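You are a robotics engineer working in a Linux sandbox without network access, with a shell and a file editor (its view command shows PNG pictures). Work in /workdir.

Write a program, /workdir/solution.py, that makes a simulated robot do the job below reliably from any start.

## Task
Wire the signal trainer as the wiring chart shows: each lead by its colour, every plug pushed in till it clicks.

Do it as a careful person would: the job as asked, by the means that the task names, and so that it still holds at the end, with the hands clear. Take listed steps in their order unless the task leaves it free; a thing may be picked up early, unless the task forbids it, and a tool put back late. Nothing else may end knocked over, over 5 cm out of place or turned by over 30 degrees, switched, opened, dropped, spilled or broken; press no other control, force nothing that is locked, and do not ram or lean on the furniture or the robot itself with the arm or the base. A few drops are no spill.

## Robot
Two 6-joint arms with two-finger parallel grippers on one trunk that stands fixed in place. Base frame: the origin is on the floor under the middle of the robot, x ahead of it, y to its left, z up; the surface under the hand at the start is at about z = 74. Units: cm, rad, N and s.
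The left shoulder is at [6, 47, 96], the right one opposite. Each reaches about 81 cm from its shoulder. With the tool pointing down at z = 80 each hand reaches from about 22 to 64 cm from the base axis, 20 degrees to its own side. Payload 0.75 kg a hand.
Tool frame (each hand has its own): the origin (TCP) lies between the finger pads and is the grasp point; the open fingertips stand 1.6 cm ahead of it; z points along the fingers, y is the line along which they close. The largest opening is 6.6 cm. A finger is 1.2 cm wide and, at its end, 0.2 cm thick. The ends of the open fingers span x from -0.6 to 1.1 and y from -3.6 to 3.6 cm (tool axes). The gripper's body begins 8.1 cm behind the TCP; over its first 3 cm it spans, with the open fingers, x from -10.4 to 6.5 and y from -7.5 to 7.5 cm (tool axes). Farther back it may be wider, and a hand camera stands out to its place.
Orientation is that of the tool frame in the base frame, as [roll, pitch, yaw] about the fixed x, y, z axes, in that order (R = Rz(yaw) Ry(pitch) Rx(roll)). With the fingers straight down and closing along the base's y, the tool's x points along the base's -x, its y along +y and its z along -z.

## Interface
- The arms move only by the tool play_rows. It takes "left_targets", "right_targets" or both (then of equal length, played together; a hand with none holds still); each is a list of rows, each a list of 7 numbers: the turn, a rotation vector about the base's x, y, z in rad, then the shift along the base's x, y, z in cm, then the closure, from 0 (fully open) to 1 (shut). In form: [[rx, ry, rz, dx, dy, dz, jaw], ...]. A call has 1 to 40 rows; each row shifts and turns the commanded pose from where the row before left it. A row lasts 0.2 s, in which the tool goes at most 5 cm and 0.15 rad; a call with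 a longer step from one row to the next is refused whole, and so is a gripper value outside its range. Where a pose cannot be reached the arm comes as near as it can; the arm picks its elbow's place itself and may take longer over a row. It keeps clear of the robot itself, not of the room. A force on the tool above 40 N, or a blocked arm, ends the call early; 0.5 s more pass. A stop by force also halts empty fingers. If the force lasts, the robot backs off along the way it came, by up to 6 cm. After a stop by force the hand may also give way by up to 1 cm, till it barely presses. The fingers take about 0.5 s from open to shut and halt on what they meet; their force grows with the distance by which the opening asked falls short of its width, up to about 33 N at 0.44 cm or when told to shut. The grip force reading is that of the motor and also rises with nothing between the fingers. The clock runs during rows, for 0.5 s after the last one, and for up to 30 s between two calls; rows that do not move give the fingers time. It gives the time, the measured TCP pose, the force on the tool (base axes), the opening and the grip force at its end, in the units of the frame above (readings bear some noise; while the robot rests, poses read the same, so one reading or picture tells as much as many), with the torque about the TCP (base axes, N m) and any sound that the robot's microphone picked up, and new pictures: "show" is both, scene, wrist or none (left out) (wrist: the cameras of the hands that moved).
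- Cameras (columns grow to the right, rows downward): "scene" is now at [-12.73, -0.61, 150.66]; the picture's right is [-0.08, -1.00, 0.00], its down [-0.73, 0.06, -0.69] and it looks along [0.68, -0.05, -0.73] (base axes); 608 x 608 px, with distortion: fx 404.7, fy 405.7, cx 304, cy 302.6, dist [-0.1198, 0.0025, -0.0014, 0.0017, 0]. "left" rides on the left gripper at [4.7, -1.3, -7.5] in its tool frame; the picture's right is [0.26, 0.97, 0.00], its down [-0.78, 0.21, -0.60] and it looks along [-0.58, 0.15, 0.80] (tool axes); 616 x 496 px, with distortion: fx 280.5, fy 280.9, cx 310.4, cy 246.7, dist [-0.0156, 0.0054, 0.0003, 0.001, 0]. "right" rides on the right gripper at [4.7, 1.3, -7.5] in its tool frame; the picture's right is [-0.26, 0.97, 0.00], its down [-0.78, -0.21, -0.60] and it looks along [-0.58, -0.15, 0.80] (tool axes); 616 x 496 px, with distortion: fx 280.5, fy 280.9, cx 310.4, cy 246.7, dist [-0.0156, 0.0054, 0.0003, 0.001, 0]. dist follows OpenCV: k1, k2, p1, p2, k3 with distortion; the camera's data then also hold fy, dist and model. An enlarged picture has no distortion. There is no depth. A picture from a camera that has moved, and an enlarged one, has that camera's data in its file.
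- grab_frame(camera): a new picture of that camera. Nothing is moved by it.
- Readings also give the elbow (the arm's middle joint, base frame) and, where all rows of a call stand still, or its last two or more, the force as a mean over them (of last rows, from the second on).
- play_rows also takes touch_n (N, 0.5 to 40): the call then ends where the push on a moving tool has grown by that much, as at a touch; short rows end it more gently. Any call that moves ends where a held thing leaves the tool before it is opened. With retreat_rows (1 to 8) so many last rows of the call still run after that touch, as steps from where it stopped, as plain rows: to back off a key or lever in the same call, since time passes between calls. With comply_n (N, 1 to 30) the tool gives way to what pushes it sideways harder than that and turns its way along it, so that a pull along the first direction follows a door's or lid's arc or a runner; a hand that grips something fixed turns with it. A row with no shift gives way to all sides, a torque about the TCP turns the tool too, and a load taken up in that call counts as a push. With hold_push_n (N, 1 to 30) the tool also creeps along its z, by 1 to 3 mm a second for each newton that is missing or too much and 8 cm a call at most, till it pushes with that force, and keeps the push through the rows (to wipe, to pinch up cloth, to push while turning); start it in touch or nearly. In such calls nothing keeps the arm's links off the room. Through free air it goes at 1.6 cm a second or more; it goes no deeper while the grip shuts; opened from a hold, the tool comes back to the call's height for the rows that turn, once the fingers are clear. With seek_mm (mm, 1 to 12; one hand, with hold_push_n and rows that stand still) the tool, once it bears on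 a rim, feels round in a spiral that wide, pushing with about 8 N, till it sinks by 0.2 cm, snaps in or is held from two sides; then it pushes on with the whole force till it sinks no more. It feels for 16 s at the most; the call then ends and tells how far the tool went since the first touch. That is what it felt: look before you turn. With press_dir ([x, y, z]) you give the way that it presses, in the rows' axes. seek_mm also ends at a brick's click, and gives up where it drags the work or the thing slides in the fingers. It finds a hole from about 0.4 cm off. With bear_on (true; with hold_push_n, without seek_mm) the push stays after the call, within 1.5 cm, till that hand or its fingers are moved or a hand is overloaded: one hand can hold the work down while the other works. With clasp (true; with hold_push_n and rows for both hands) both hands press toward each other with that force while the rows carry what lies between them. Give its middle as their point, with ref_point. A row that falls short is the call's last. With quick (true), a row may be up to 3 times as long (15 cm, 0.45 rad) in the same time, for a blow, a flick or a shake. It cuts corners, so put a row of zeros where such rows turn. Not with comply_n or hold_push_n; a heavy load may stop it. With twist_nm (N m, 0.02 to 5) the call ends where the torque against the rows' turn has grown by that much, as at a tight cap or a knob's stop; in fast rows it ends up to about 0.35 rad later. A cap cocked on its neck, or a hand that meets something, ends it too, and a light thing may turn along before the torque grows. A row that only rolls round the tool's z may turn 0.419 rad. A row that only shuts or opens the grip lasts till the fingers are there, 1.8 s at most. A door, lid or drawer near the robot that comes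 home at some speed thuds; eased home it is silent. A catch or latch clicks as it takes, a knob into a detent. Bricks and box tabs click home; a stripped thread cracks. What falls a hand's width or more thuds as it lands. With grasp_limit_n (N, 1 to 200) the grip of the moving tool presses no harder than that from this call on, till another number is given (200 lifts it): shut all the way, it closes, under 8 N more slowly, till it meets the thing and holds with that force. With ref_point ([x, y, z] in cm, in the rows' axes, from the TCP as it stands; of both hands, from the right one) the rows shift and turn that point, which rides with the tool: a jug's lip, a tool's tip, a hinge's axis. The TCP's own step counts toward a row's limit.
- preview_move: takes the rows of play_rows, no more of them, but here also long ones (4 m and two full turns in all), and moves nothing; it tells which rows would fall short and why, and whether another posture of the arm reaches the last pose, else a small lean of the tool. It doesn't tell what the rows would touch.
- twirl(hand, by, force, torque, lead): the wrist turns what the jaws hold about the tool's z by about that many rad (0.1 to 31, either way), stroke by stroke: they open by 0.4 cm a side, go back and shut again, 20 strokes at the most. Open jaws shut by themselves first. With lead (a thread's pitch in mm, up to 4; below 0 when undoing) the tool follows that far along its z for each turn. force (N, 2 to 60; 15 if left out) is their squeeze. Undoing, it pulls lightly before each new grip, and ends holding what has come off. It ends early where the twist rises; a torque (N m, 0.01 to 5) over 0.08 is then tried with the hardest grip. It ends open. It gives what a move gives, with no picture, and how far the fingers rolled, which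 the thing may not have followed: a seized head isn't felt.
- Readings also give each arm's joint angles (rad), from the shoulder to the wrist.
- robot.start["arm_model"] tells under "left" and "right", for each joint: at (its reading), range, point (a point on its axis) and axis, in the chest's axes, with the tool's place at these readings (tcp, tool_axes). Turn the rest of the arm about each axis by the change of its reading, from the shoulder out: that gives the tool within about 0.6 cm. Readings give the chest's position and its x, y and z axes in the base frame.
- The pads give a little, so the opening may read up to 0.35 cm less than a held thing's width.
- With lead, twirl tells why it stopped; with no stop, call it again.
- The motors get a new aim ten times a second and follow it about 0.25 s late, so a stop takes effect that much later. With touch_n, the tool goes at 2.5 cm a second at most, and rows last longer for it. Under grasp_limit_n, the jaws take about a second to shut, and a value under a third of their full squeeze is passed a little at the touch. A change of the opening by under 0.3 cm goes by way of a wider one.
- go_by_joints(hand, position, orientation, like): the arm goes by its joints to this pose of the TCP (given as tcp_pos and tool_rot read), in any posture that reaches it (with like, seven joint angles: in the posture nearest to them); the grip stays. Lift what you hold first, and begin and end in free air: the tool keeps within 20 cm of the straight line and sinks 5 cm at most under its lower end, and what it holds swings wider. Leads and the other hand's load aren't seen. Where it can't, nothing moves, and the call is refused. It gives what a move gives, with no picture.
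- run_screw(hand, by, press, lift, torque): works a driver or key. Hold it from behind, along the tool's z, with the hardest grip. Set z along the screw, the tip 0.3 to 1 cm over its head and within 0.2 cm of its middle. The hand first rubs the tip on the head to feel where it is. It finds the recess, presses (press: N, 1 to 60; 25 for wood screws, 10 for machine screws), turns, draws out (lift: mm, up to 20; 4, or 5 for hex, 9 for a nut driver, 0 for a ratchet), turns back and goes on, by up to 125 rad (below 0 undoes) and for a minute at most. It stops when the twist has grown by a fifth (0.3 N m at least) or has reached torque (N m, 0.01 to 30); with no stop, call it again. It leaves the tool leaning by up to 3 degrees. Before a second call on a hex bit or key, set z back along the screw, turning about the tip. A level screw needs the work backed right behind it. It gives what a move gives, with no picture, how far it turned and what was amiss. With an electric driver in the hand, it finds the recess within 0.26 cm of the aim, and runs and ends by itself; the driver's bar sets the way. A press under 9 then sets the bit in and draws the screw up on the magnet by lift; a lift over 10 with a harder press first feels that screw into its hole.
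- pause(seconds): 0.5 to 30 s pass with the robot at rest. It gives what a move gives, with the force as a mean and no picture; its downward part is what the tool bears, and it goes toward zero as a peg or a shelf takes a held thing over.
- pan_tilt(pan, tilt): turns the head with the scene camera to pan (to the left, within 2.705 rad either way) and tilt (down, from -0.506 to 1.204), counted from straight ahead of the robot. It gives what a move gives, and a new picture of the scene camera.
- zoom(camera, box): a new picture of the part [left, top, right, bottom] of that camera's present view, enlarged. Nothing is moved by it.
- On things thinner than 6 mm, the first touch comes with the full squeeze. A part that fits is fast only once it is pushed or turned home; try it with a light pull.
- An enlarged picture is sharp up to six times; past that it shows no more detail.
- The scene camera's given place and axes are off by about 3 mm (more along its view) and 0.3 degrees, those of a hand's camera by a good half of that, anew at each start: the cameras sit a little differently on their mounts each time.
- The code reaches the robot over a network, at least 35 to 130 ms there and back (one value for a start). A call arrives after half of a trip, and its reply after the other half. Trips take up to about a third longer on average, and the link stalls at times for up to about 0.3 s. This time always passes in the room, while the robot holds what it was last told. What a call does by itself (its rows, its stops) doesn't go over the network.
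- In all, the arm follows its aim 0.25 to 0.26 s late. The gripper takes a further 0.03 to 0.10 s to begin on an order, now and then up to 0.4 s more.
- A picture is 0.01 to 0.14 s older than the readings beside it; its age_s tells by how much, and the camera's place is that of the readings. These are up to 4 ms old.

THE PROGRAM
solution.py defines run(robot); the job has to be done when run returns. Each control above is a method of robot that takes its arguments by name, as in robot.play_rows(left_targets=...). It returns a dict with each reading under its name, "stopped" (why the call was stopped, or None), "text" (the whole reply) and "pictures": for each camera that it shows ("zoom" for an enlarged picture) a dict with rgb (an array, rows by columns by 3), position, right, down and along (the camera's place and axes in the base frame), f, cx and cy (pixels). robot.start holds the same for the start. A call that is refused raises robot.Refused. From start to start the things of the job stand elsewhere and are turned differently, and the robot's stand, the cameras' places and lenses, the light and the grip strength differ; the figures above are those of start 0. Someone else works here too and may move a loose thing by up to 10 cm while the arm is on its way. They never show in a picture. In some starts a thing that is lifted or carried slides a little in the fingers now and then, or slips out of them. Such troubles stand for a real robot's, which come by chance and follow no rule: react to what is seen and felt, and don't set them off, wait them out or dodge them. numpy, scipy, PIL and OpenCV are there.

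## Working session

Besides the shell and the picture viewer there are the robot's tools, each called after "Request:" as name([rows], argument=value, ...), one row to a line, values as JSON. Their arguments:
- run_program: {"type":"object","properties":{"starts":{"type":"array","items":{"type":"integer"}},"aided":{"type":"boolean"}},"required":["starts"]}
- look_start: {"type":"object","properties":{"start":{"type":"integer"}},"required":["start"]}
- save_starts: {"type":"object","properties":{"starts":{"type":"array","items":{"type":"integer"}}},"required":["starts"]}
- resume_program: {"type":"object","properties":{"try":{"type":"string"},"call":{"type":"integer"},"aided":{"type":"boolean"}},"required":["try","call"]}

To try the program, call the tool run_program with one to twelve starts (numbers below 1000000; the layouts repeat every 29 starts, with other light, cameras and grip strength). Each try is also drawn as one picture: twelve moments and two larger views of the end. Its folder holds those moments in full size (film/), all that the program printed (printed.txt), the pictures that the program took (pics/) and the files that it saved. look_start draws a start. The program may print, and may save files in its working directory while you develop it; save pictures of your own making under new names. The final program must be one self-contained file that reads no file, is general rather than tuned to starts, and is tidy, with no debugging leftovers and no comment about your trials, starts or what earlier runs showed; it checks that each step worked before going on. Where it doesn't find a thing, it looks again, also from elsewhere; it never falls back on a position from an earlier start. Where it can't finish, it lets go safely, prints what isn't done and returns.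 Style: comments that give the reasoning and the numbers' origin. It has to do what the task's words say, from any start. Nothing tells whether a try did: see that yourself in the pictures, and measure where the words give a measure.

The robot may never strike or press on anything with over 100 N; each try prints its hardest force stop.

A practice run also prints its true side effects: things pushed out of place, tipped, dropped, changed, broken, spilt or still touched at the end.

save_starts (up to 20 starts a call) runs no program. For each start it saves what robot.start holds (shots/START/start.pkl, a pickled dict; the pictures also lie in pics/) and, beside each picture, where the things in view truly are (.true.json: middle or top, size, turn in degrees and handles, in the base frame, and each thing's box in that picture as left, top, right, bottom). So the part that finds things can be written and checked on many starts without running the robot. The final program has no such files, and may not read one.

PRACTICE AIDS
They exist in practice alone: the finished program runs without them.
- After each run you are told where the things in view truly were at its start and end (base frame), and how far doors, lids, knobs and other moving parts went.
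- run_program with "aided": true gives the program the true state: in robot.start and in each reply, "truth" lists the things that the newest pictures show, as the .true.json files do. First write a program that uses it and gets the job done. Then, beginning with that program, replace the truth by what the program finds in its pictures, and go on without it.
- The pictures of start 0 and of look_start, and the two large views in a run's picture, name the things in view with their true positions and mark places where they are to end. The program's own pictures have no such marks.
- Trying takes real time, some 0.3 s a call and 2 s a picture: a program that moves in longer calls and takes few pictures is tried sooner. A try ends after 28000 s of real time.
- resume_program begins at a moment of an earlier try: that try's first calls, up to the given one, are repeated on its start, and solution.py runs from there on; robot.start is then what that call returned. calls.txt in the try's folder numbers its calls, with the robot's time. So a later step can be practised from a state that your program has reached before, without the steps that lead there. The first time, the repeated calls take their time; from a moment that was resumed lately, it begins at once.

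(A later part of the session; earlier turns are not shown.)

```bash
cd /workdir; cat src/h_job.py
```

```text
# ---------------------------------------------------------------- the job

HEAD_POSES = ((0.0, 0.85), (0.0, 0.7), (0.2, 0.8), (-0.2, 0.8))      # pan and tilt
MOST_STEPS = 22
# The hand's camera looks down on the pin, so it tells the tip's height only to 1.5 mm, against
# 0.3 mm sideways.  The tip is therefore set down this much too high, and feels its way down.
FEEL_FROM = (0.22, 0.4, 0.3)


def trace(*items):
    print(*(np.round(item, 2) if isinstance(item, (np.ndarray, float)) else item for item in items))


def angles(pose):
    return np.degrees(Rotation.from_matrix(pose.R).as_euler("xyz")).round(1)


class Insertion:
    """The last millimetres, with the pin's tip in touch.  They go by the arm's readings alone."""

    def __init__(self, arm, socket):
        self.arm, self.socket, self.origin = arm, socket, arm.pose
        self.start = self.tip
        self.asked = np.r_[self.start, 0]      # the tip's place and the push that the command stands for

    @property
    def tip(self):
        return self.socket.into((self.arm.pose @ self.arm.held).out([PIN_TIP, 0, 0]))

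    def ask(self, place, push):
        """Lead the command to where the tip, if held at this place, pushes so hard; 1.3 N a row."""
        poses, goal = [], np.r_[place, push]
        for *at, force in np.linspace(self.asked, goal, int(abs(push - self.asked[3]) / 1.3) + 2):
            pose = self.origin.shifted(self.socket.R @ (at - self.start))
            poses.append(self.arm.leading(pose, force * self.socket.R[:, 0], self.socket.out(at)))
        self.asked = goal
        self.arm.play(rows_through(poses))
        trace("  ask", goal, self.tip, self.arm.force, self.arm.link.heard)

    def feel(self, aim):
        """Draw the tip down the socket under a light push; whether it dropped into the hole."""
        self.ask([-0.05, 0, aim], 0.5)
        for height in aim - np.arange(0, 0.65, 0.08):
            self.ask([-0.05, 0, height], 4)
            if self.tip[0] > 0.17:
                return True
        return False

    def push_home(self):
        """The pin slides freely for 9 mm; then its catch takes 8 to 12 N."""
        across = self.tip[1:]
        for depth, push in ((0.6, 3), (0.9, 3), (1.2, 8), (1.25, 12), (1.3, 15), (1.3, 18)):
            self.ask([depth, *across], push)
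            if "snap" in self.arm.link.heard or not depth - 0.6 < self.tip[0] < PIN_DEPTH + 0.6:
                break

    def run(self, aim):
        """Whether the plug snapped in."""
        self.arm.link.heard = ""
        if self.feel(aim):
            self.push_home()
        # Left loaded, the hand would spring forward when it opens.
        self.ask([self.tip[0], *self.asked[1:3]], 0)
        heard = self.arm.link.heard
        return "snap" in heard and "pop" not in heard and self.tip[0] > PIN_DEPTH - 0.35


class Job:
    def __init__(self, robot):
        self.link = Link(robot)
        self.arms = [Arm(self.link, side) for side in ("left", "right")]
        self.face = self.wiring = self.room = self.view = None
        self.filled = {}         # socket -> colour of the plug in it
        self.past = []           # the steps that put no plug in

    # ---- looking with the head

    def park_pose(self, arm):
        """Beside its own shoulder a hand hides nothing of the leads; it keeps its wrist's roll."""
        pose = Pose([30, 42 * arm.outward, 100], np.diag([-1, 1, -1]))
        twist = np.clip(arm.posture(arm.pose).roll, -2.4, 2.4) - arm.posture(pose).roll
        return pose.nudged([0, 0, 0, 0, 0, twist])

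    def park(self):
        for arm in self.arms:
            goal = self.park_pose(arm)
            if np.linalg.norm(arm.pose.p - goal.p) > 4:
                if self.room is None:
                    arm.move(goal)
                else:
                    self.travel(arm, goal, HOVER)

    def aim_head(self, pan, tilt):
        self.view = Picture(self.link.call("pan_tilt", pan=pan, tilt=tilt)["pictures"]["scene"])

    def bench_pictures(self):
        """Two enlarged pictures, which hold the bench as far as the arms reach."""
        halves = ([[x, side * y, BENCH] for x in (21, 60) for y in (-2, 52)] for side in (-1, 1))
        return [self.link.zoom("scene", self.view.box_round(np.array(half), 0)) for half in halves]

    def study(self, pictures):
        """Find the sockets and read the chart; whether that worked."""
        row = find_row(pictures)
        if row is None:
            return False
        frame, reach = row[0], row[1] + 8
        thirds = ([[0, reach * (middle + y), z] for y in (-0.35, 0.35) for z in (-3, 3)] for middle in (-2 / 3, 0, 2 / 3))
        face = Face(frame, reach, [self.link.zoom("scene", self.view.box_round(frame.out(third), 0)) for third in thirds])
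        bars = chart_bars(self.view, frame)
        if len(bars) < 2:
            return False
        ends = np.vstack(list(bars.values()))
        middle, half = (ends.min(0) + ends.max(0)) / 2, 1.35 * np.ptp(ends[:, 0])
        self.wiring = read_chart(self.link.zoom("scene", self.view.box(middle - half, middle + half, 0)), face)
        self.face, self.room = face, Room(face, self.filled)
        return self.wiring is not None

    def map_bench(self, pictures, low=(16, -58), high=(60, 58), hidden=None):
        bench = BenchMap(pictures, low, high, hidden)
        # The trainer, and the plugs that are in it, are not part of the bench.
        local = self.face.frame.into(bench.points)
        beside = (local[..., 1] > self.face.places.max() + 3.2) | (local[..., 1] < self.face.places.min() - 3.2)
        bench.known &= local[..., 0] < np.where(beside, 6, -0.4)
        for index in self.filled:
            seated = plug_before(self.face.socket(index), 0, -PIN_DEPTH)
            bench.known &= cv2.dilate(bench.cover(seated, (BODY, CONE)), bench.disc(1.0)) == 0
        return bench

    # ---- moving

    def travel(self, arm, goal, height, opening=None):
        """Go to a pose by the first way that is clear: straight, or at least so high over the bench."""
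        start = arm.pose

        def lifted(pose, level):
            return pose.shifted(UP * max(level - pose.p[2], 0))

        def drawn_in(pose, level):
            home = np.array([34, 22 * arm.outward, level])
            return Pose(home + (lifted(pose, level).p - home) * 0.6, pose.R)

        ways = []
        for level in BENCH + height + np.array([0, 3, 7]):
            ways += [[lifted(start, level), lifted(goal, level), goal],
                     [lifted(start, level), drawn_in(start, level), drawn_in(goal, level), lifted(goal, level), goal]]
        risks = []
        for way in ways:
            way[:] = [b for a, b in zip([start, *way], way) if np.abs(a.step_to(b)).max() > 0.01]
            poses = [pose for a, b in zip([start, *way], way) for pose in arm.way(a, b, 2.0)] or [goal]
            # The ends were planned with their own margins; between them the readings may be 2 cm off.
            ends = [min(np.linalg.norm(pose.p - start.p), np.linalg.norm(pose.p - goal.p)) for pose in poses]
            risks.append(max(max(min(0.4 * end - 1, 2) - self.room.clearance(pose, opening or arm.opening, arm.held),
                                 5 * (arm.strain(pose) - 1.25)) for pose, end in zip(poses, ends)))
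            if risks[-1] <= 0:
                break
        trace("  travel", arm.side, goal.p, np.array(risks))
        arm.move(*(ways[int(np.argmin(risks))] or [goal]), opening=opening)

    # ---- picking up and laying down

    def lying_plug(self, arm, colour, expected):
        """The plug near where it is expected, as the hand's camera sees it from above."""
        picture = self.link.look(arm.side)
        hidden = arm.hides(picture)
        bench = BenchMap([picture], expected.p[:2] - 10, expected.p[:2] + 10, hidden)
        for score, pose in bench.plugs(colour):
            step = expected.step_to(pose)
            if score > 0.35 and np.linalg.norm(step[:2]) < 4.5 and abs(step[5]) < 0.6:
                pose, share = fit_rolled_plug(picture, colour, pose, [1, 1, 1.5, 0.05, 0.1, 0.2], hidden)
                trace("  hover fit", score, pose.p, angles(pose), share)
                if share > 0.4:
                    return pose
        raise Setback(f"the {colour} plug is not where the head saw it")

    def refit(self, arm, colour, plug, spread, fit=fit_plug):
        picture = arm.view(plug.out([[x, y, 0] for x in (-3.6, 3.8) for y in (-1.3, 1.3)]), 150)
        fitted, share = fit(picture, colour, plug, spread, arm.hides(picture))
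        trace("  refit", plug.step_to(fitted) * [1, 1, 1, 57, 57, 57], angles(fitted), share)
        if share < 0.28:
            raise Setback(f"the {colour} plug does not show where it should")
        return fitted

    def pick(self, step):
        """Take a plug from the bench; by how much the readings put the bench too high."""
        arm, colour, hold, exact = step.arm, step.colour, step.hold, isinstance(step, Direct)
        self.travel(arm, raised(step.plug, hold, HOVER), HOVER, opening=4.5)
        plug = self.lying_plug(arm, colour, step.plug)
        arm.move(raised(plug, hold, 3.5), opening=opening_for(hold), speed=2.0)
        plug = self.refit(arm, colour, plug, [0.4, 0.4, 0.7, 0.04, 0.2, 0.1], fit_rolled_plug)
        arm.move(raised(plug, hold, 2.0), speed=1.0)
        # The camera's own mount leaves the plug's height up to 0.9 cm in doubt, so the bench is felt.
        arm.lower(raised(plug, hold, height) for height in np.arange(1.1, -0.6, -0.4))
        if exact:
            plug = self.refit(arm, colour, plug, [0.2, 0.2, 0.3, 0.04, 0.1, 0.05])
        miss = plug.upright().R.T @ (raised(plug, hold, 0).p - arm.pose.p)
        trace("  grasp miss", miss)
        held = arm.pose.inverse() @ plug
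        arm.grip(0.0)
        trace("  gripped", arm.opening)
        # The body reads 1.2 cm across its flats and 1.7 across its edges.
        if not (1.08 if exact else 0.15) < arm.opening < 1.8:
            raise Setback(f"the fingers closed to {arm.opening} cm on the {colour} plug")
        # The pads centre the plug and turn it along themselves; on its flats they also square it up.
        pin = unit(held.R[:, 0] * [1, 0, 1])
        arm.held = Pose(held.p * [1, 0, 1], turn(np.cross(held.R[:, 0], pin)) @ held.R)
        if arm.opening < 1.3:
            arm.held = arm.held.unrolled([0, -1 if hold.over else 1, 0])
        arm.move(arm.pose.shifted(raised(plug, hold, 3.0).p - raised(plug, hold, 0).p), speed=2.0)
        return plug.p[2] - miss[2] - LYING

    def let_go(self, arm):
        """Open just enough to free the plug, and draw the fingers back along themselves."""
        arm.held = None
        arm.grip(max(CONE_OPENING, arm.opening + 1.1) if arm.asked == 0 else arm.asked)
        arm.move(arm.pose.shifted(-4.5 * arm.pose.R[:, 2]), speed=1.5)

    def lay_down(self, arm, place, hold):
        self.travel(arm, raised(place, hold, 3.0), 7.0)
        arm.lower(raised(place, hold, height) for height in np.arange(1.3, -0.8, -0.4))
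        self.let_go(arm)

    def relay(self, step):
        self.lay_down(step.arm, step.place.shifted(UP * self.pick(step)), step.hold_there)

    def recover(self, step):
        """After a setback: lay what the hand holds back where it came from, and rise."""
        arm = step.arm
        for attempt in range(3):
            try:
                if arm.held is None or arm.opening < 0.15 or attempt == 2:
                    return self.let_go(arm)
                depth = self.face.frame.into((arm.pose @ arm.held).out([PIN_TIP, 0, 0]))[0]
                if depth > -2 and isinstance(step, Direct):
                    arm.move(arm.pose.shifted(-3 * self.face.frame.R[:, 0]), speed=1.0)
                return self.lay_down(arm, step.plug, step.hold)
            except Setback as setback:
                print(f"While letting go, {setback}.")

    # ---- plugging in

    @staticmethod
    def covered(arm, picture):
        """What the fingers and the plug in them hide."""
        plug = arm.pose @ arm.held
        mask = paint(picture.rgb.shape[:2], [polygon(picture, plug, part) for part in (BODY, PIN)])
        return arm.hides(picture) | cv2.dilate(mask, round_kernel(0.2 * picture.scale(plug.p)))

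    def socket_in_view(self, arm, index):
        """A socket's pose as the hand's camera sees it, or None.  It is known by the label over it."""
        expected = self.face.socket(index)
        picture = arm.view(expected.out([[x, y, z] for x in (-2, 2) for y in (-5, 5) for z in (-1, 3)]), 280)
        discs = find_discs(picture, expected, 4.5, self.covered(arm, picture))
        return next((pose for pose in discs if self.face.identify(picture, pose) == index), None)

    def find_again(self, arm, socket):
        """After a longer move the socket may show 1.5 cm off, which is a third of the way to the next."""
        picture = arm.view(socket.out(DISC * 3), 150)
        for found in find_discs(picture, socket, 2.2, self.covered(arm, picture)):
            trace("  found", socket.step_to(found) * [1, 1, 1, 57, 57, 57], "tip", self.tip(arm, found))
            return found
        raise Setback("the socket does not show where it should")

    def refit_socket(self, arm, socket):
        picture = arm.view(socket.out(DISC * 1.5), 105)
        fitted, share = fit_disc(picture, socket, [0.2, 0.2, 0.2, 0.005, 0.02, 0.02], self.covered(arm, picture))
        trace("  disc", socket.step_to(fitted)[:3], share, "tip", self.tip(arm, fitted), angles(fitted.inverse() @ arm.pose @ arm.held))
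        return fitted if share > 0.4 else self.find_again(arm, socket)

    @staticmethod
    def tip(arm, socket):
        """The pin's tip in the socket's frame: its depth, and how far it is left of the axis and over it."""
        return socket.into((arm.pose @ arm.held).out([PIN_TIP, 0, 0]))

    def plug_in(self, step):
        arm, expected = step.arm, self.face.socket(step.socket)

        def tool(plug):
            return plug @ arm.held.unrolled([0, -1, 0]).inverse()

        self.pick(step)
        for lookout in LOOKOUTS:
            self.travel(arm, tool(plug_looking(expected, step.lean, arm, lookout)), HOVER)
            socket = self.socket_in_view(arm, step.socket)
            if socket is not None:
                break
        else:
            raise Setback("the hand's camera does not find the socket")
        trace("  socket", expected.step_to(socket) * [1, 1, 1, 57, 57, 57])
        for aim in FEEL_FROM:
            arm.move(*(tool(plug_before(socket, step.lean, *at)) for at in ((3.2, 2.0), (2.2, 1.4))), speed=1.5)
            self.measure_plug(arm, step.colour)
            if self.room.clearance(tool(plug_before(expected, step.lean, -PIN_DEPTH)), arm.opening) < -0.6:
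                raise Setback(f"the {step.colour} plug sits badly in the fingers")
            socket = self.find_again(arm, socket)
            # Going only forward and down keeps every joint on one side of its play.
            for gap, rise in ((1.4, 0.5), (0.8, 0.2), (0.4, 0.05)):
                arm.move(tool(plug_before(socket, step.lean, gap, aim + rise)), speed=0.25)
                socket = self.refit_socket(arm, socket)
            arm.move(tool(plug_before(socket, step.lean, 0.15, aim)), speed=0.15)
            if Insertion(arm, socket).run(aim):
                self.filled[step.socket] = step.colour
                return self.let_go(arm)
            trace("  missed", self.tip(arm, self.refit_socket(arm, socket)))
            arm.move(arm.pose.shifted(-socket.R[:, 0] * (self.tip(arm, socket)[0] + 2)), speed=1.0)
        raise Setback(f"the {step.colour} plug does not go in")

    def measure_plug(self, arm, colour):
        """See where the plug sits in the fingers; it may have shifted on its way or against a rim."""
        roll = 0.03 if arm.opening < 1.3 else 0.25
        arm.held = arm.pose.inverse() @ self.refit(arm, colour, arm.pose @ arm.held, [0.4, 0.15, 0.3, roll, 0.12, 0.03])

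    # ---- the whole job

    def open_sockets(self):
        sockets = {colour: [index for index in pair if index not in self.filled] for colour, pair in self.wiring.items()}
        return {colour: indices for colour, indices in sockets.items() if indices}

    def check_seated(self, pictures):
        """Strike off the plugs that no longer stand in their sockets."""
        for index, colour in list(self.filled.items()):
            x, y = np.meshgrid(np.arange(-3.5, 1, 0.25), np.linspace(-0.35, 0.35, 5))
            points = self.face.socket(index).out(np.stack([x, y, np.full_like(x, BODY_SIDE)], -1))
            picture = max(pictures, key=lambda picture: picture.sample(points)[1].sum())
            like = likeness(picture.sample(points)[0], colour, bench_colour(picture.rgb))
            trace("  seated", index, colour, "".join(str(int(v * 9.9)) for v in like.mean(0)))
            if like[:, 6:13].mean() < 0.3:
                print(f"The {colour} plug has come out of its socket.")
                del self.filled[index]

    def wire(self):
        self.park()
        for pan, tilt in HEAD_POSES:
            self.aim_head(pan, tilt)
            if self.study(self.bench_pictures()):
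                break
        else:
            raise Setback("the sockets or the chart cannot be read")
        trace(self.wiring, self.face.frame.p)
        for _ in range(MOST_STEPS):
            pictures = self.bench_pictures()
            self.check_seated(pictures)
            self.room, sockets = Room(self.face, self.filled), self.open_sockets()
            if not sockets:
                return
            bench = self.map_bench(pictures)
            found = {colour: bench.plugs(colour) for colour in sockets}
            trace("PLUGS", *[f"{colour}:" + ",".join(f"{score:.2f}({pose.p[0]:.0f} {pose.p[1]:.0f} {angles(pose)[2]:.0f})" for score, pose in hits[:len(sockets[colour]) + 1]) for colour, hits in found.items()])
            plugs = {colour: [pose for score, pose in hits[:len(sockets[colour])] if score > 0.5] for colour, hits in found.items()}
            seated = {colour: self.face.socket(index).p for index, colour in self.filled.items()}
            step = Planner(self.arms, self.face, self.room, bench).next_step(plugs, sockets, seated, self.past)
            if step is None:
                raise Setback("no plug is in reach")
            try:
                (self.plug_in if isinstance(step, Direct) else self.relay)(step)
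            except Setback as setback:
                print(f"Setback: {setback}.")
                trace(f"SETBACK {setback}")
                self.recover(step)
            if not isinstance(step, Direct) or step.socket not in self.filled:
                self.past.append(step)
            self.room = Room(self.face, self.filled)
            self.park()


def run(robot):
    job = Job(robot)
    try:
        job.wire()
    except Setback as setback:
        print(f"Giving up: {setback}.")
    trace("OPEN", job.wiring and job.open_sockets())
```

```bash
cd /workdir; cat src/f_arm.py src/e_near.py src/c_bench.py
```

```text
# ---------------------------------------------------------------- the arms

WIDEST = 6.6
# How far waist, shoulder and elbow trail their command before they move, measured in small steps.
PLAY = np.array([0.003, 0.014, 0.006])
# Torque for each rad that the command leads waist, shoulder, elbow, forearm and wrist, in N cm,
# from how the force reading grows when the hand is held back.
STIFFNESS = (5500, 26000, 22000, 2000, 9000)
Posture = namedtuple("Posture", "angles axes pivots forearm stretch bend droop roll")


class Setback(Exception):
    """A step did not work; the job looks again and goes on from what it sees."""


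class Link:
    """The robot, with its newest readings."""

    def __init__(self, robot):
        self.robot, self.state, self.heard = robot, dict(robot.start), ""

    def call(self, name, **arguments):
        try:
            reply = getattr(self.robot, name)(**arguments)
        except self.robot.Refused as refusal:
            raise Setback(f"{name} was refused: {refusal}") from refusal
        self.state.update(reply)
        self.heard += f" {reply['heard']}" if "heard" in reply else ""
        return reply

    def look(self, camera):
        return Picture(self.call("grab_frame", camera=camera)["pictures"][camera])

    def zoom(self, camera, box):
        return Picture(self.call("zoom", camera=camera, box=box)["pictures"]["zoom"])


class Arm:
    def __init__(self, link, side):
        self.link, self.side, self.outward = link, side, 1 if side == "left" else -1
        start = link.state
        model = start["arm_model"][side]
        chest = Pose(start["chest position"], np.array(start["chest axes"]).T)
        shoulder, elbow, wrist, tcp = chest.out([*np.array(model["point"])[[1, 3, 5]], model["tcp"]])
        self.shoulder = shoulder
        self.upper, self.fore, self.hand = np.linalg.norm([elbow - shoulder, wrist - elbow, tcp - wrist], axis=1)
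        self.lens = Picture(start["pictures"][side])
        self.mount = self.pose.inverse() @ self.lens.pose
        self.asked = WIDEST
        self.slack = np.zeros(3)     # how far the command leads the first three joints
        self.held = None             # the pose of the plug in the fingers, in the tool's frame

    @property
    def pose(self):
        state = self.link.state
        return Pose(state[f"{self.side}_tcp_pos"], Rotation.from_euler("xyz", state[f"{self.side}_tool_rot"]).as_matrix())

    @property
    def opening(self):
        return self.link.state[f"{self.side}_opening"]

    @property
    def force(self):
        return np.array(self.link.state[f"{self.side}_ft_force"])

    def posture(self, pose):
        """How the arm stands, elbow up, with its tool at a pose."""
        tool = pose.R[:, 2]
        span = pose.p - self.hand * tool - self.shoulder
        stretch = np.linalg.norm(span)
        ahead = unit(span * [1, 1, 0])
        across = np.array([ahead[1], -ahead[0], 0])
        rise = np.arcsin(span[2] / stretch)
        upper, fore = (rise + sign * np.arccos(np.clip((a * a + stretch ** 2 - b * b) / (2 * a * stretch), -1, 1))
                       for sign, a, b in ((1, self.upper, self.fore), (-1, self.fore, self.upper)))
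        elbow = self.shoulder + self.upper * (np.cos(upper) * ahead + np.sin(upper) * UP)
        forearm, under = np.cos(fore) * ahead + np.sin(fore) * UP, np.sin(fore) * ahead - np.cos(fore) * UP
        return Posture(angles=np.array([np.arctan2(ahead[1], ahead[0]), upper, fore - upper]),
                       axes=np.array([UP, across, across]), pivots=np.array([self.shoulder, self.shoulder, elbow]),
                       forearm=forearm, stretch=stretch, bend=np.arccos(np.clip(tool @ forearm, -1, 1)), droop=tool @ under,
                       roll=np.arctan2(forearm @ pose.R[:, 1], -forearm @ pose.R[:, 0]))

    def strain(self, pose):
        """0 for an easy pose, 1 at the limit of what the arm is asked to do.

        The limits leave room for what the hand's camera corrects: the wrist reaches 60.6 cm, bends
        by 2.2, rolls by 3.05 either way, and flips over where it is straight."""
        posture = self.posture(pose)
        return max(0, (posture.stretch - 49) / 7.5, (30 - posture.stretch) / 8, (0.5 - posture.droop) / 0.33,
                   (posture.bend - 1.8) / 0.28, (abs(posture.roll) - 2.55) / 0.33)

    def leading(self, pose, force, point):
        """Where the command has to be for the tool, held at a pose, to put a force on a point.

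        The waist is far softer than the rest.  A command that simply lay ahead of the tool would
        push along the line from the shoulder instead, and jam a pin in its hole."""
        posture, wrist = self.posture(pose), pose.p - self.hand * pose.R[:, 2]
        axes = [*posture.axes, posture.forearm, unit(np.cross(posture.forearm, pose.R[:, 2]))]
        for axis, pivot, stiffness in reversed(list(zip(axes, [*posture.pivots, wrist, wrist], STIFFNESS))):
            lead = turn(axis * (np.cross(point - pivot, force) @ axis) / stiffness)
            pose = Pose(pivot + lead @ (pose.p - pivot), lead @ pose.R)
        return pose

    def way(self, start, goal, speed):
        """Poses, a row apart, along a straight line; the hand rolls the way that its joint allows."""
        axis = np.cross(start.R[:, 2], goal.R[:, 2])
        swing = axis / max(np.linalg.norm(axis), 1e-9) * np.arctan2(np.linalg.norm(axis), start.R[:, 2] @ goal.R[:, 2])

        def at(part, twist):
            return Pose(start.p + part * (goal.p - start.p), turn(part * swing) @ start.R @ turn(part * twist * UP))

        rolls = np.unwrap([self.posture(at(part, 0)).roll for part in np.linspace(0, 1, 7)])
        twist = self.posture(goal).roll - rolls[-1]
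        rows = max(np.linalg.norm(goal.p - start.p) / speed, np.hypot(np.linalg.norm(swing), twist) / 0.13)
        # Long ways begin and end with half steps, so that the soft joints do not swing past.
        steps = np.r_[0.5, np.ones(int(rows)), 0.5] if rows > 1 else np.ones(1)
        return [at(part, twist) for part in np.cumsum(steps) / steps.sum()]

    def rows(self, goals, speed):
        """The rows through these poses, and the turn of the first three joints that ends them."""
        poses = [self.pose]
        for goal in goals:
            poses += self.way(poses[-1], goal, speed)
        rows = rows_through(poses)
        end = self.posture(poses[-1])
        last = end.angles - self.posture(poses[max(len(poses) - 6, 0)]).angles
        # A joint has to be led by its play before it follows, so that much is added to the way.
        extra = np.where(abs(last) > 0.001 + PLAY / 4, PLAY * np.sign(last) - self.slack, 0)
        lead = np.r_[extra @ end.axes, extra @ np.cross(end.axes, poses[-1].p - end.pivots)]
        rows[:5] += lead / min(len(rows), 5)
        return rows, last, extra

    def move(self, *goals, opening=None, speed=4.0, **options):
        """Go through these poses; speed is in cm a row.  It gives the last reply."""
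        if opening is not None:
            self.asked = opening
        before = self.posture(self.pose).angles
        rows, last, extra = self.rows(goals, speed)
        for first in range(0, len(rows), 40):
            reply = self.play(rows[first:first + 40], **options)
        now = self.posture(self.pose).angles
        if len(rows) > 5:
            self.slack = np.where(abs(last) > 0.003, PLAY * np.sign(last), self.slack + extra)
        else:
            went = now - before
            self.slack = np.where(abs(went) > 0.002, PLAY * np.sign(went), np.clip(self.slack + extra + last - went, -PLAY, PLAY))
        return reply

    def play(self, rows, **options):
        jaw = 1 - self.asked / WIDEST
        reply = self.link.call("play_rows", **{f"{self.side}_targets": [[*map(float, row), jaw] for row in rows]}, **options)
        if reply["stopped"]:
            raise Setback(f"the {self.side} hand was stopped: {reply['stopped']}")
        return reply

    def lower(self, goals):
        """Go down through these poses until the fingers meet something, then take the weight off them.

        Going down through free air the upward force reads under 6 N; it grows by 16 N a cm."""
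        for goal in goals:
            self.move(goal, speed=0.6)
            trace("  lower", goal.p - self.pose.p, self.force)
            if self.force[2] > 9.5:
                self.play([[0, 0, 0, *(UP * (self.force[2] - 4) / 16)]])
                break

    def grip(self, opening):
        self.asked = opening
        self.play(np.zeros((1, 6)))

    def view(self, points, least):
        """An enlarged picture of the hand's camera that holds these points."""
        lens = copy.copy(self.lens)
        lens.pose = self.pose @ self.mount
        return self.link.zoom(self.side, lens.box_round(points, least * np.array([1, lens.height / lens.width])))

    def hides(self, picture):
        """What the fingers cover in a picture of this hand's camera."""
        return finger_mask(picture, self.pose, self.opening)


# ---------------------------------------------------------------- close views from a hand

def free_outline(picture, pose, part, others):
    """The outline of a part where it is in view and clear of the other parts."""
    points, normals = outline(picture, pose, part)
    pixels = picture.project(pose.out(points))
    covered = paint(picture.rgb.shape[:2], [polygon(picture, pose, other) for other in others])
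    free = picture.shows(pixels, 4) & (profiles(covered, pixels, normals, np.array([-2, 0, 2])).max(1) == 0)
    return points[free], normals[free], pixels[free]


def fit_parts(picture, pose, spread, parts, hidden, reaches):
    """Fit a pose to the edges of its parts, given as (points, likeness, parts that cover it).

    Edges in the likeness draw it in, over these reaches in cm; then those in the colours, which
    are sharper, settle it.  It also gives the share of the outline that lies on an edge."""
    belief, share = (pose, spread), 0.0
    for reach in (*reaches, 0, 0):
        found = []
        span = max(reach * picture.scale(pose.p), 3.0)
        for part, like, others in parts:
            points, normals, pixels = free_outline(picture, pose, part, others)
            if len(points):
                offsets, weights = likeness_edges(like, pixels, normals, span)
                if reach == 0:
                    offsets, sharp = colour_edges(picture.rgb, pixels, normals, 2.0)
                    weights = weights * sharp
                # An edge with a finger on its outer side may be that finger's own.
                beyond = profiles(hidden, pixels + normals * offsets[:, None], normals, np.array([4, 6]))
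                found.append((points, normals, offsets, weights * (1 - beyond.max(1))))
        if not found:
            return pose, 0.0
        points, normals, offsets, weights = map(np.concatenate, zip(*found))
        pose, misses = fit_pose(picture, pose, points, normals, offsets, weights, span / 3 if reach else 0.5, belief)
        share = np.sum((abs(misses) < 1.5) & (weights > 0.3)) / max(len(weights), 20)
    return pose, share


def fit_plug(picture, colour, pose, spread, hidden, reaches=(0.6, 0.3, 0.15, 0.08)):
    bench = bench_colour(picture.rgb)
    like, metal = (likeness(picture.rgb, name, bench) for name in (colour, "metal"))
    parts = [(BODY, like, (CONE, PIN)), (CONE, like, (BODY, STUB)), (PIN, metal, (BODY,))]
    return fit_parts(picture, pose, spread, parts, hidden, reaches)


def fit_rolled_plug(picture, colour, pose, spread, hidden):
    """The same for a plug that a twisted lead may have rolled onto an edge, where it looks wider."""
    fits = [fit_plug(picture, colour, pose, spread, hidden)]
    if fits[0][1] < 0.9:
        for roll in (-0.5, 0.5):
            fitted, share = fit_plug(picture, colour, pose.nudged([0, 0, 0, roll, 0, 0]), [*spread[:3], 0.2, *spread[4:]], hidden)
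            fits.append((fitted, share - 0.06))
    return max(fits, key=lambda fit: fit[1])


def fit_disc(picture, pose, spread, hidden, reaches=(0.4, 0.2, 0.1)):
    dark = ramp(ink(grey(picture.rgb), 1.6 * picture.scale(pose.p)), 0.15, 0.55)
    return fit_parts(picture, pose, spread, [(DISC, dark, ())], hidden, reaches)


def find_discs(picture, expected, within, hidden):
    """The poses of the sockets in a hand's picture that are so near to one that is expected."""
    scale = picture.scale(expected.p)
    discs = []
    for pixels in blobs((ink(grey(picture.rgb), 1.6 * scale) > 0.35) & (hidden == 0), 0.3 * scale ** 2):
        rays = picture.rays(pixels) @ expected.R
        if rays[:, 0].min() < 0.05:
            continue
        # On a face 1 cm from the camera the disc would be this small, which gives its distance.
        flat = rays / rays[:, :1]
        _, wide, high = flat.std(0)
        pose = Pose(picture.pose.p + expected.R @ flat.mean(0) * DISC_RADIUS / 2 / wide, expected.R)
        if 0.55 < high / wide < 1.8 and np.all(abs(expected.into(pose.p)) < within):
            discs.append(pose)
    for pose in sorted(discs, key=lambda pose: abs(expected.into(pose.p)[1])):
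        pose, share = fit_disc(picture, pose, [1, 1, 1, 0.01, 0.07, 0.07], hidden, (0.2, 0.1))
        if share > 0.6:
            yield pose


# ---------------------------------------------------------------- finding plugs on the bench

# Hue in degrees, how far it may be off, and the saturations between which a colour counts more and
# more.  Green needs the most, because the bench is a pale green; yellow is narrow against card.
HUES = {"red": (2, 25, 0.22, 0.42), "yellow": (46, 12, 0.3, 0.5),
        "green": (133, 22, 0.33, 0.48), "blue": (222, 25, 0.25, 0.45)}
COLOURS = (*HUES, "black")
BENCH_TINT = np.float32([0.77, 1.0, 0.88])   # red, green and blue of the bench in neutral light


def hsv(rgb):
    return np.moveaxis(cv2.cvtColor(np.float32(rgb) / 255, cv2.COLOR_RGB2HSV), -1, 0)


def bench_colour(rgb):
    """The colour of the bench in a picture, which tells that camera's brightness and cast."""
    hue, saturation, value = hsv(rgb)
    pale_green = (abs(hue - 140) < 55) & (saturation > 0.08) & (saturation < 0.4) & (value > 0.2)
    return np.median(rgb[pale_green], axis=0) if pale_green.sum() > 200 else 130 * BENCH_TINT


def likeness(rgb, colour, bench):
    """How much each pixel looks like a lead of this colour, or like a pin's "metal", from 0 to 1."""
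    if colour in HUES:
        # Half of the bench's tint is put down to the light; the rest may be sheen on the bench.
        hue, saturation, value = hsv(rgb * np.sqrt(BENCH_TINT * bench[1] / bench))
        middle, width, pale, full = HUES[colour]
        off = abs((hue - middle + 180) % 360 - 180)
        return ramp(off, 1.4 * width, width) * ramp(saturation, pale, full) * ramp(value * 255 / bench[1], 0.1, 0.2)
    # Shade keeps the bench's green, while black plastic and metal lack it.
    ratio = np.float32(rgb / bench)
    red, green, blue = np.moveaxis(ratio, -1, 0)
    neutral = ramp((0.7 * red + 0.3 * blue - green) / (green + 0.15), 0.04, 0.11)
    neutral *= ramp(np.ptp(ratio, axis=-1) / (ratio.max(-1) + 0.15), 0.42, 0.3)
    if colour == "metal":
        return neutral
    return np.maximum(neutral * ramp(green, 0.9, 0.7), ramp(ratio.max(-1), 0.25, 0.15))


def finger_mask(picture, tool, opening):
    """The fingers in a hand's picture: what is grey where they are, give or take 3 mm."""
    near = paint(picture.rgb.shape[:2], [polygon(picture, tool, piece) for piece in fingers(opening, 0.3)])
    bench = bench_colour(picture.rgb)
    dull = (likeness(picture.rgb, "metal", bench) > 0.4) | ((picture.rgb / bench).max(-1) < 0.4)
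    return near & cv2.morphologyEx(np.uint8(dull), cv2.MORPH_CLOSE, round_kernel(3))


class BenchMap:
    """A patch of the bench as seen from one place, laid flat at the height of a lying plug."""

    CELL = 0.125

    def __init__(self, pictures, low, high, hidden=None):
        self.eye, self.low = pictures[0].pose.p, np.array(low, float)
        x, y = np.meshgrid(*(np.arange(a, b, self.CELL) for a, b in zip(low, high)))
        self.points = np.stack([x, y, np.full_like(x, LYING)], -1)
        self.rgb, self.known = np.zeros(self.points.shape, np.float32), np.zeros(x.shape, bool)
        bench = bench_colour(pictures[0].rgb)
        for picture in pictures:
            colours, shown = picture.sample(self.points)
            if hidden is not None:
                pixels = np.float32(picture.project(self.points))
                shown &= cv2.remap(cv2.dilate(hidden, round_kernel(5)), pixels, None, cv2.INTER_NEAREST) == 0
            self.rgb[shown] = colours[shown] * bench / bench_colour(picture.rgb)
            self.known |= shown
        self.like = {colour: likeness(self.rgb, colour, bench) * self.known for colour in COLOURS}
        # Anything dark that is far wider than a plug is the robot itself or some other part.
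        dark = np.uint8((self.like["black"] > 0.3) | ~self.known)
        self.known &= cv2.dilate(cv2.morphologyEx(dark, cv2.MORPH_OPEN, self.disc(3.2)), self.disc(0.3)) == 0
        tint = self.rgb / np.maximum(self.rgb.sum(-1, keepdims=True), 1) - bench / bench.sum()
        self.bare = ramp(np.linalg.norm(tint, axis=-1), 0.075, 0.045) * ramp(self.like["black"], 0.7, 0.3)
        self.bulky = cv2.morphologyEx(np.uint8((self.bare < 0.5) & self.known), cv2.MORPH_OPEN, self.disc(3.0))

    def disc(self, diameter):
        return round_kernel(diameter / self.CELL)

    def cells(self, points):
        """Where points in space show in the map, as (column, row)."""
        rays = np.asarray(points, float) - self.eye
        flat = self.eye + rays * ((LYING - self.eye[2]) / rays[..., 2:])
        return (flat[..., :2] - self.low) / self.CELL

    def cover(self, pose, parts):
        hulls = [cv2.convexHull(self.cells(pose.out(part)).astype(np.float32))[:, 0] for part in parts]
        return paint(self.known.shape, hulls)

    def at(self, layer, points):
        cells = np.round(self.cells(points)).astype(int)
        return layer[np.clip(cells[..., 1], 0, layer.shape[0] - 1), np.clip(cells[..., 0], 0, layer.shape[1] - 1)]

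    def plugs(self, colour):
        """(score, pose) of what looks like a plug of this colour, the best first."""
        # Where another lead lies on top nothing is known of this one.
        others = np.max([self.like[other] for other in HUES if other != colour], axis=0)
        known = np.float32(self.known & (cv2.dilate(others, self.disc(0.3)) < 0.5))
        like = np.float32(self.like[colour]) * known
        lumps = cv2.GaussianBlur(like, (0, 0), 0.5 / self.CELL) - cv2.GaussianBlur(like, (0, 0), 2 / self.CELL)
        rows, columns = np.nonzero((lumps == cv2.dilate(lumps, self.disc(2.5))) & (lumps > 0.25))
        layers = [np.pad(np.float32(layer), 60) for layer in (like, known, (1 - self.bare) * self.known)]
        found = [self.match_plug(layers, rows[k], columns[k]) for k in np.argsort(-lumps[rows, columns])[:7]]
        kept = []
        for score, pose in sorted(found, key=lambda hit: -hit[0]):
            if all(np.linalg.norm(pose.p - other.p) > 1.3 and abs(other.into(pose.p)[1]) + max(
                    abs(other.into(pose.p)[0]) - 3.0, 0) > 1.1 for _, other in kept):
                kept.append((score, pose))
        return kept

    def match_plug(self, layers, row, column):
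        """The lying plug that best explains the lump at a cell: colour inside, none just outside."""
        windows = [layer[row:row + 121, column:column + 121] for layer in layers]
        centre = self.points[row, column]
        best = (-np.inf, None)
        for heading in np.radians(np.arange(0, 360, 10)):
            pose = level_pose(*centre, heading)
            hulls = [cv2.convexHull(np.float32(self.cells(pose.out(part)) - [column, row] + 44))[:, 0]
                     for part in (BODY, CONE, STUB)]
            inside = paint((89, 89), hulls)
            rim = cv2.dilate(paint((89, 89), hulls[:2]), self.disc(1.4)) & ~cv2.dilate(inside, self.disc(0.3))
            sums = [[cv2.matchTemplate(window, np.float32(mask), cv2.TM_CCORR) for window in windows[:count]]
                    for mask, count in ((inside, 2), (rim, 3))]
            (colour_in, known_in), (colour_out, known_out, cluttered) = sums
            # A hidden part neither speaks for a plug nor fully against it.
            score = (colour_in / (0.75 * known_in + 0.25 * inside.sum()) - colour_out / (known_out + 20)
                     - 0.4 * cluttered / (known_out + 20))
            _, top, _, at = cv2.minMaxLoc(score)
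            if top > best[0]:
                best = (top, pose.shifted(np.r_[(np.array(at) - 16) * self.CELL, 0]))
        return best
```

```bash
cd /workdir; cat src/a_geom.py src/b_shape.py; cat dev.py v.py sc.py t27.py t13.py
```

```text
"""Wire the signal trainer as its chart shows.

The head camera finds the sockets, reads the chart and finds the plugs.  The arms' readings are
off by up to 2 cm and 6 degrees, so a hand's own camera steers every grasp and every insertion.
Lengths are in cm, angles in rad unless a name or comment says degrees.
"""
import copy
import functools
import itertools
from collections import namedtuple

import cv2
import numpy as np
from scipy.ndimage import gaussian_filter1d, maximum_filter1d
from scipy.optimize import linear_sum_assignment
from scipy.spatial.transform import Rotation

BENCH = 74.0                 # height of the bench, from the job sheet
BENCH_EDGE = 19.0            # its front edge, measured from a hand's camera
UP = np.array([0.0, 0.0, 1.0])

# A plug, measured in enlarged pictures.  Its frame has the origin in the middle of the body and
# x along the pin; the body is a square bar with rounded edges, the lead leaves through a cone.
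BODY_HALF, BODY_SIDE, BODY_ROUND = 1.7, 0.65, 0.2
PIN_TIP, PIN_RADIUS, PIN_TAPER, PIN_POINT = 3.1, 0.15, 0.25, 0.07
CONE_END, CONE_WIDE, CONE_NARROW = -2.7, 0.42, 0.28
PIN_DEPTH = PIN_TIP - BODY_HALF      # how deep the pin is when the body meets the socket
LEAD_RADIUS = 0.2
LEAD_SPAN = 45.0             # from plug middle to plug middle with the lead pulled straight
LYING = BENCH + BODY_SIDE    # height of a lying plug's axis

# A socket is a dark disc with a bright ring round its hole, on an upright face of the trainer.
SOCKET_HEIGHT = BENCH + 3.6
DISC_RADIUS = 0.877
TRAINER_TOP = BENCH + 6.3


# ---------------------------------------------------------------- geometry

def unit(v):
    return np.asarray(v, float) / np.linalg.norm(v)


def turn(rotvec):
    return Rotation.from_rotvec(rotvec).as_matrix()


def turn_between(start, end):
    """Rotation vector, about the base's axes, that takes one orientation into another."""
    return Rotation.from_matrix(end @ start.T).as_rotvec()


class Pose:
    """A frame: its origin p and its axes as the columns of R."""

    def __init__(self, p, R):
        self.p, self.R = np.array(p, float), np.array(R, float)

    def __matmul__(self, other):
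        return Pose(self.p + self.R @ other.p, self.R @ other.R)

    def inverse(self):
        return Pose(-self.R.T @ self.p, self.R.T)

    def out(self, points):
        """Points of this frame, in the outer frame."""
        return np.asarray(points, float) @ self.R.T + self.p

    def into(self, points):
        return (np.asarray(points, float) - self.p) @ self.R

    def shifted(self, shift):
        return Pose(self.p + shift, self.R)

    def nudged(self, step):
        """Shifted by step[:3] and turned by step[3:], both in its own axes."""
        return self @ Pose(step[:3], turn(step[3:]))

    def step_to(self, other):
        """The step with which nudged gives the other pose."""
        return np.r_[self.into(other.p), Rotation.from_matrix(self.R.T @ other.R).as_rotvec()]

    def unrolled(self, side):
        """Rolled about its x till its y comes as near to this side as it can."""
        x = self.R[:, 0]
        z = unit(np.cross(x, side))
        return Pose(self.p, np.column_stack([x, np.cross(z, x), z]))

    def upright(self):
        return self.unrolled(np.cross(UP, self.R[:, 0]))


def rows_through(poses):
    return np.array([[*turn_between(a.R, b.R), *(b.p - a.p)] for a, b in zip(poses, poses[1:])])


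def level_pose(x, y, z, heading):
    return Pose([x, y, z], turn(UP * heading))


class Picture:
    """One picture with its camera.  The camera's frame has x right, y down and z ahead."""

    def __init__(self, data):
        self.rgb = np.ascontiguousarray(data["rgb"], dtype=np.uint8)
        self.height, self.width = self.rgb.shape[:2]
        axes = np.array([data["right"], data["down"], data["along"]], float).T
        self.pose = Pose(data["position"], Rotation.from_matrix(axes).as_matrix())
        self.focal = np.array([data["f"], data.get("fy", data["f"])], float)
        self.centre = np.array([data["cx"], data["cy"]], float)
        self.dist = np.array(data.get("dist", np.zeros(5)), float)

    def project(self, points):
        local = self.pose.into(points)
        depth = np.maximum(local[..., 2], 1e-3)
        x, y = np.clip(local[..., 0] / depth, -20, 20), np.clip(local[..., 1] / depth, -20, 20)
        k1, k2, p1, p2, k3 = self.dist
        r2 = np.minimum(x * x + y * y, 2.0)      # farther out than any corner, the lens model folds back
        radial = 1 + r2 * (k1 + r2 * (k2 + r2 * k3))
        u = x * radial + 2 * p1 * x * y + p2 * (r2 + 2 * x * x)
        v = y * radial + p1 * (r2 + 2 * y * y) + 2 * p2 * x * y
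        return np.stack([u, v], -1) * self.focal + self.centre

    def rays(self, pixels):
        flat = ((np.asarray(pixels, float) - self.centre) / self.focal).reshape(-1, 1, 2)
        flat = cv2.undistortPoints(flat, np.eye(3), self.dist).reshape(-1, 2)
        return np.c_[flat, np.ones(len(flat))] @ self.pose.R.T

    def scale(self, point):
        """Pixels to a cm at a point."""
        return self.focal[0] / max(self.pose.into(point)[2], 1.0)

    def on_level(self, pixels, z):
        """Where the rays through these pixels meet the level z."""
        rays = self.rays(pixels)
        return self.pose.p + rays * ((z - self.pose.p[2]) / rays[:, 2])[:, None]

    def shows(self, pixels, margin=1):
        u, v = pixels[..., 0], pixels[..., 1]
        return (u >= margin) & (v >= margin) & (u < self.width - 1 - margin) & (v < self.height - 1 - margin)

    def sample(self, points):
        """The colours at a grid of points in space, and which of them are in view."""
        pixels = self.project(points).astype(np.float32)
        return cv2.remap(self.rgb, pixels, None, cv2.INTER_LINEAR), self.shows(pixels)

    def box_round(self, points, least):
        """A zoom box round these points, at least so many pixels wide and high."""
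        pixels = self.project(points)
        return self.box(pixels.min(0), pixels.max(0), least)

    def box(self, low, high, least):
        size = np.array([self.width, self.height])
        half = np.minimum(np.maximum(high - low, least), size) / 2
        middle = np.clip((low + high) / 2, half, size - half)
        return [int(round(v)) for v in (*(middle - half), *(middle + half))]


def grey(rgb):
    return rgb.astype(np.float32) @ np.float32([0.3, 0.5, 0.2])


def ramp(value, low, high):
    return np.clip((value - low) / (high - low), 0, 1)


def round_kernel(diameter):
    size = int(round(diameter)) | 1
    return cv2.getStructuringElement(cv2.MORPH_ELLIPSE, (size, size))


# ---------------------------------------------------------------- shapes and their outlines

def turned_part(profile):
    """Points on a part that is round about x, from its (x, radius) stations."""
    angles = np.linspace(0, 2 * np.pi, 48, endpoint=False)
    return np.array([[x, r * np.cos(a), r * np.sin(a)] for x, r in profile for a in angles])


def rounded_bar(half, radius):
    """Points on the eight rounded corners of a bar."""
    steps = np.linspace(0, np.pi / 2, 6)
    corner = np.array([[np.sin(a), np.cos(a) * np.cos(b), np.cos(a) * np.sin(b)] for a in steps for b in steps])
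    signs = np.array(list(itertools.product((-1, 1), repeat=3)))
    return (signs[:, None] * (np.array(half) - radius + radius * corner)).reshape(-1, 3)


# Every part is convex, so its outline in a picture is the hull of its points.
BODY = rounded_bar((BODY_HALF, BODY_SIDE, BODY_SIDE), BODY_ROUND)
CONE = turned_part([(-BODY_HALF, CONE_WIDE), (CONE_END, CONE_NARROW)])
PIN = turned_part([(BODY_HALF, PIN_RADIUS), (PIN_TIP - PIN_TAPER, PIN_RADIUS), (PIN_TIP, PIN_POINT)])
STUB = turned_part([(CONE_END, LEAD_RADIUS), (CONE_END - 1.2, LEAD_RADIUS)])
DISC = turned_part([(0, DISC_RADIUS)])

# A finger's blade and knuckle as corners (x, z, thickness) in the tool's frame, triangulated from
# the hand camera's pictures at several openings.
FINGER = ([(0.8, 1.55, 0.2), (-0.25, 1.55, 0.2), (-1.3, -5.9, 1.9), (2.0, -4.0, 1.9)],
          [(2.0, -4.0, 1.9), (3.05, -5.1, 1.9), (3.05, -6.2, 1.9), (2.2, -6.9, 1.9), (-1.3, -6.9, 1.9)])


def fingers(opening, grown=0.0):
    """Corners of both fingers in the tool's frame, as convex pieces, grown by so much all round."""
    pieces = []
    for side, piece in itertools.product((-1, 1), FINGER):
        corners = [[x, side * (opening / 2 + y), z] for x, z, thick in piece for y in (0, thick)]
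        pieces.append((np.array(corners)[:, None] + grown * np.r_[np.eye(3), -np.eye(3)]).reshape(-1, 3))
    return pieces


def polygon(picture, pose, part):
    return cv2.convexHull(picture.project(pose.out(part)).astype(np.float32))[:, 0]


def paint(shape, polygons):
    mask = np.zeros(shape, np.uint8)
    for corners in polygons:
        cv2.fillConvexPoly(mask, np.round(corners * 16).astype(np.int32), 1, shift=4)
    return mask


def outline(picture, pose, part, spacing=3.0):
    """Points of a part along its outline, about so many pixels apart, and the outward normals."""
    pixels = picture.project(pose.out(part))
    order = cv2.convexHull(pixels.astype(np.float32), returnPoints=False)[:, 0]
    order = np.r_[order, order[0]]
    edges = np.diff(pixels[order], axis=0)
    lengths = np.maximum(np.linalg.norm(edges, axis=1), 1e-6)
    ends = np.cumsum(lengths)
    along = np.arange(spacing / 2, ends[-1], max(spacing, ends[-1] / 300))
    edge = np.searchsorted(ends, along)
    left = ((ends[edge] - along) / lengths[edge])[:, None]
    points = left * part[order[edge]] + (1 - left) * part[order[edge + 1]]
    normals = edges[edge, ::-1] * [1, -1] / lengths[edge, None]
    return points, normals


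def profiles(image, pixels, normals, steps):
    grid = (pixels[:, None] + normals[:, None] * steps[:, None]).astype(np.float32)
    return cv2.remap(image.astype(np.float32), grid, None, cv2.INTER_LINEAR, borderMode=cv2.BORDER_REPLICATE)


def strongest(response, steps):
    """For each row: where its peak lies, to a fraction of a step, and how high it is."""
    rows = np.arange(len(response))
    best = np.argmax(response[:, 1:-1], axis=1) + 1
    before, peak, after = (response[rows, best + k] for k in (-1, 0, 1))
    bend = np.minimum(before - 2 * peak + after, -1e-6)
    shift = np.clip((before - after) / (2 * bend), -1, 1)
    return steps[best] + shift * (steps[1] - steps[0]), peak


def likeness_edges(likeness, pixels, normals, reach):
    """How far along each normal the likeness falls from the thing's to the background's."""
    steps = np.linspace(-1.5, 1.5, 49) * reach
    slope = -gaussian_filter1d(profiles(likeness, pixels, normals, steps), 2.5, axis=1, order=1) * 6.3
    offset, height = strongest(slope * np.exp(-0.25 * (steps / reach) ** 2), steps)
    return offset, ramp(height, 0.15, 0.5)


def colour_edges(rgb, pixels, normals, reach):
    """How far along each normal the colour changes most.  This has no bias to either side."""
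    steps = np.arange(-2 * reach, 2 * reach + 0.1, 0.5)
    slope = gaussian_filter1d(profiles(rgb, pixels, normals, steps), 1.5, axis=1, order=1)
    offset, height = strongest(np.linalg.norm(slope, axis=2) * np.exp(-0.5 * (steps / reach) ** 2), steps)
    return offset, ramp(height, 1.0, 5.0)


def fit_pose(picture, pose, points, normals, offsets, weights, noise, belief):
    """Move a pose so that its points meet the edges found; belief is (pose, spread of each step)."""
    targets = picture.project(pose.out(points)) + normals * offsets[:, None]

    def misses(trial):
        return np.sum((picture.project(trial.out(points)) - targets) * normals, axis=1)

    for wider in (3, 2, 1, 1):
        miss = misses(pose)
        slopes = np.array([misses(pose.nudged(step)) - miss for step in np.eye(6) * 1e-4]).T / 1e-4
        # Cauchy weights shed the points that found another thing's edge.  Neighbouring points
        # share their errors, so eight of them count as one.
        weight = weights / (1 + (miss / (wider * noise)) ** 2) / noise ** 2 / 8
        stiffness = 1 / np.square(belief[1])
        step = np.linalg.solve(slopes.T @ (slopes * weight[:, None]) + np.diag(stiffness),
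                               stiffness * pose.step_to(belief[0]) - slopes.T @ (weight * miss))
        pose = pose.nudged(step)
    return pose, misses(pose)


import pickle, traceback, time
np.set_printoptions(precision=2, suppress=True, linewidth=200)
LOG = []
OUT = open('trace.txt', 'w')
_call = Link.call
def logged(self, name, **k):
    r = _call(self, name, **k)
    r2 = {a: b for a, b in r.items()}
    if 'pictures' in r2:
        r2['pictures'] = {c: {**p, 'rgb': cv2.imencode('.png', np.ascontiguousarray(p['rgb']))[1].tobytes()} for c, p in r['pictures'].items()}
    LOG.append((name, k, r2))
    if r.get('heard') and r['heard'] != 'snap': trace('HEARD', r['heard'])
    return r
Link.call = logged
def trace(*items):
    print(f'[{len(LOG)-1}]', *(np.round(item, 2) if isinstance(item, (np.ndarray, float)) else item for item in items), file=OUT, flush=True)

_run = run
def run(robot):
    LOG.append(('start', {}, robot.start))
    try:
        _run(robot)
    except Exception:
        traceback.print_exc(file=OUT); print('CRASH')
    finally:
        OUT.flush()
        for part in range(0, len(LOG), 200):
            pickle.dump(LOG[part:part + 200], open(f'log{part // 200:02d}.pkl', 'wb'))
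import pickle,sys,cv2,numpy as np
from mont import mont
def load(run):
    import glob
    return sum((pickle.load(open(f,'rb')) for f in sorted(glob.glob(f'/workdir/runs/{run}/log*.pkl'))),[])
def pic(L,i,c=None):
    P=L[i][2]['pictures']; p=dict(P[c] if c else list(P.values())[0])
    if isinstance(p['rgb'],bytes): p['rgb']=cv2.imdecode(np.frombuffer(p['rgb'],np.uint8),1)
    return p
if __name__=='__main__':
    L=load(sys.argv[1]); cols=int(sys.argv[2]); w=int(sys.argv[3])
    idx=[int(a) for a in sys.argv[4:]]
    mont([np.ascontiguousarray(pic(L,i)['rgb'][...,::-1]) for i in idx],'/tmp/a.png',cols,w,[str(i) for i in idx])
# top views (bench map from the head pictures) before each PLAN of a run
from v import *
from lib import *
import sys
run=sys.argv[1]; L=load(run); want=[int(a) for a in sys.argv[3:]]; cols=int(sys.argv[2])
T=[l.rstrip() for l in open(f'runs/{run}/trace.txt') if l.startswith('[')]
ims=[];names=[]
for l in T:
    i=int(l[1:l.index(']')])
    if ('PLUGS' in l) and (not want or any(abs(i-w)<3 for w in want)):
        plan=[m for m in T if m.startswith(f'[{i}] PLAN')]
        Z=[j for j in range(i,0,-1) if L[j][0]=='zoom' and L[j][1]['camera']=='scene'][:2]
        y,x=np.meshgrid(-np.arange(-45,45,0.11),-np.arange(-58,-18,0.11)); P=np.stack([x,y,np.full_like(x,LYING)],-1)
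        im=np.zeros(P.shape,np.uint8)
        for j in Z:
            c,s=Picture(pic(L,j)).sample(P); im[s]=c[s]
        im=np.ascontiguousarray(im[...,::-1])
        if plan: cv2.putText(im,' '.join(plan[0].split()[2:11]),(60,355),0,0.5,(0,255,255),1)
        ims.append(im); names.append(str(i))
mont(ims,'/tmp/a.png',cols,818 if cols<3 else 620,names)
from t9 import *
import sys,glob
for d in sorted(glob.glob(f'runs/{sys.argv[1]}_start*')):
    L=load(d[5:]); T=[l.rstrip() for l in open(d+'/trace.txt') if l.startswith('[')]
    n=0
    for i,(name,k,r) in enumerate(L):
        if r.get('stopped') and name=='play_rows':
            n+=1
            if n>3: break
            side='left' if 'left_targets' in k else 'right'
            prev=[l for l in T if int(l[1:l.index(']')])<i]
            plan=[l for l in prev if 'PLAN' in l][-1]
            j=max(j for j in range(i) if f'{side}_tcp_pos' in L[j][2])
            print(d[9:],i,r['stopped'][11:70],'rows',len(k[side+'_targets']),'from',np.round(L[j][2][side+'_tcp_pos'],1),'at',np.round(r[side+'_tcp_pos'],1),'F',r[side+'_ft_force'],'open',r[side+'_opening'])
            print('     ',plan[:110]); print('     ',prev[-2][:90],'|',prev[-1][:90])
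from t9 import *
import lib
def setup(run):
    L=load(run)
    Z=[i for i,(n,k,r) in enumerate(L) if n=='zoom' and k['camera']=='scene']
    P=[Picture(pic(L,i)) for i in Z[:6]]
    frame,half=find_row(P[:2]); return L,Face(frame,half+8,P[2:5])
def state(L,i):
    st={}
    for n,k,r in L[:i+1]: st.update(r)
    return st
if __name__=='__main__':
    L,face=setup('011_start4'); st=state(L,20); P=Picture(pic(L,20))
    ims=[]
    cw=lib.cut_word
    def spy(d,l):
        w=cw(d,l); ims.append(cv2.cvtColor(np.uint8(255-255*d),cv2.COLOR_GRAY2BGR))
        if w is not None: ims.append(cv2.cvtColor(np.uint8(255-255*w),cv2.COLOR_GRAY2BGR)); print(np.round([word_match(w,x) for x in face.words],2))
        return w
    lib.cut_word=spy
    print(lib.find_socket(P,face,1,finger_mask(P,toolpose(st,'left'),1.2)))
    ims.append(cv2.cvtColor(np.uint8(255-255*face.words[1]),cv2.COLOR_GRAY2BGR))
    mont(ims,'/tmp/a.png',4,350)
```

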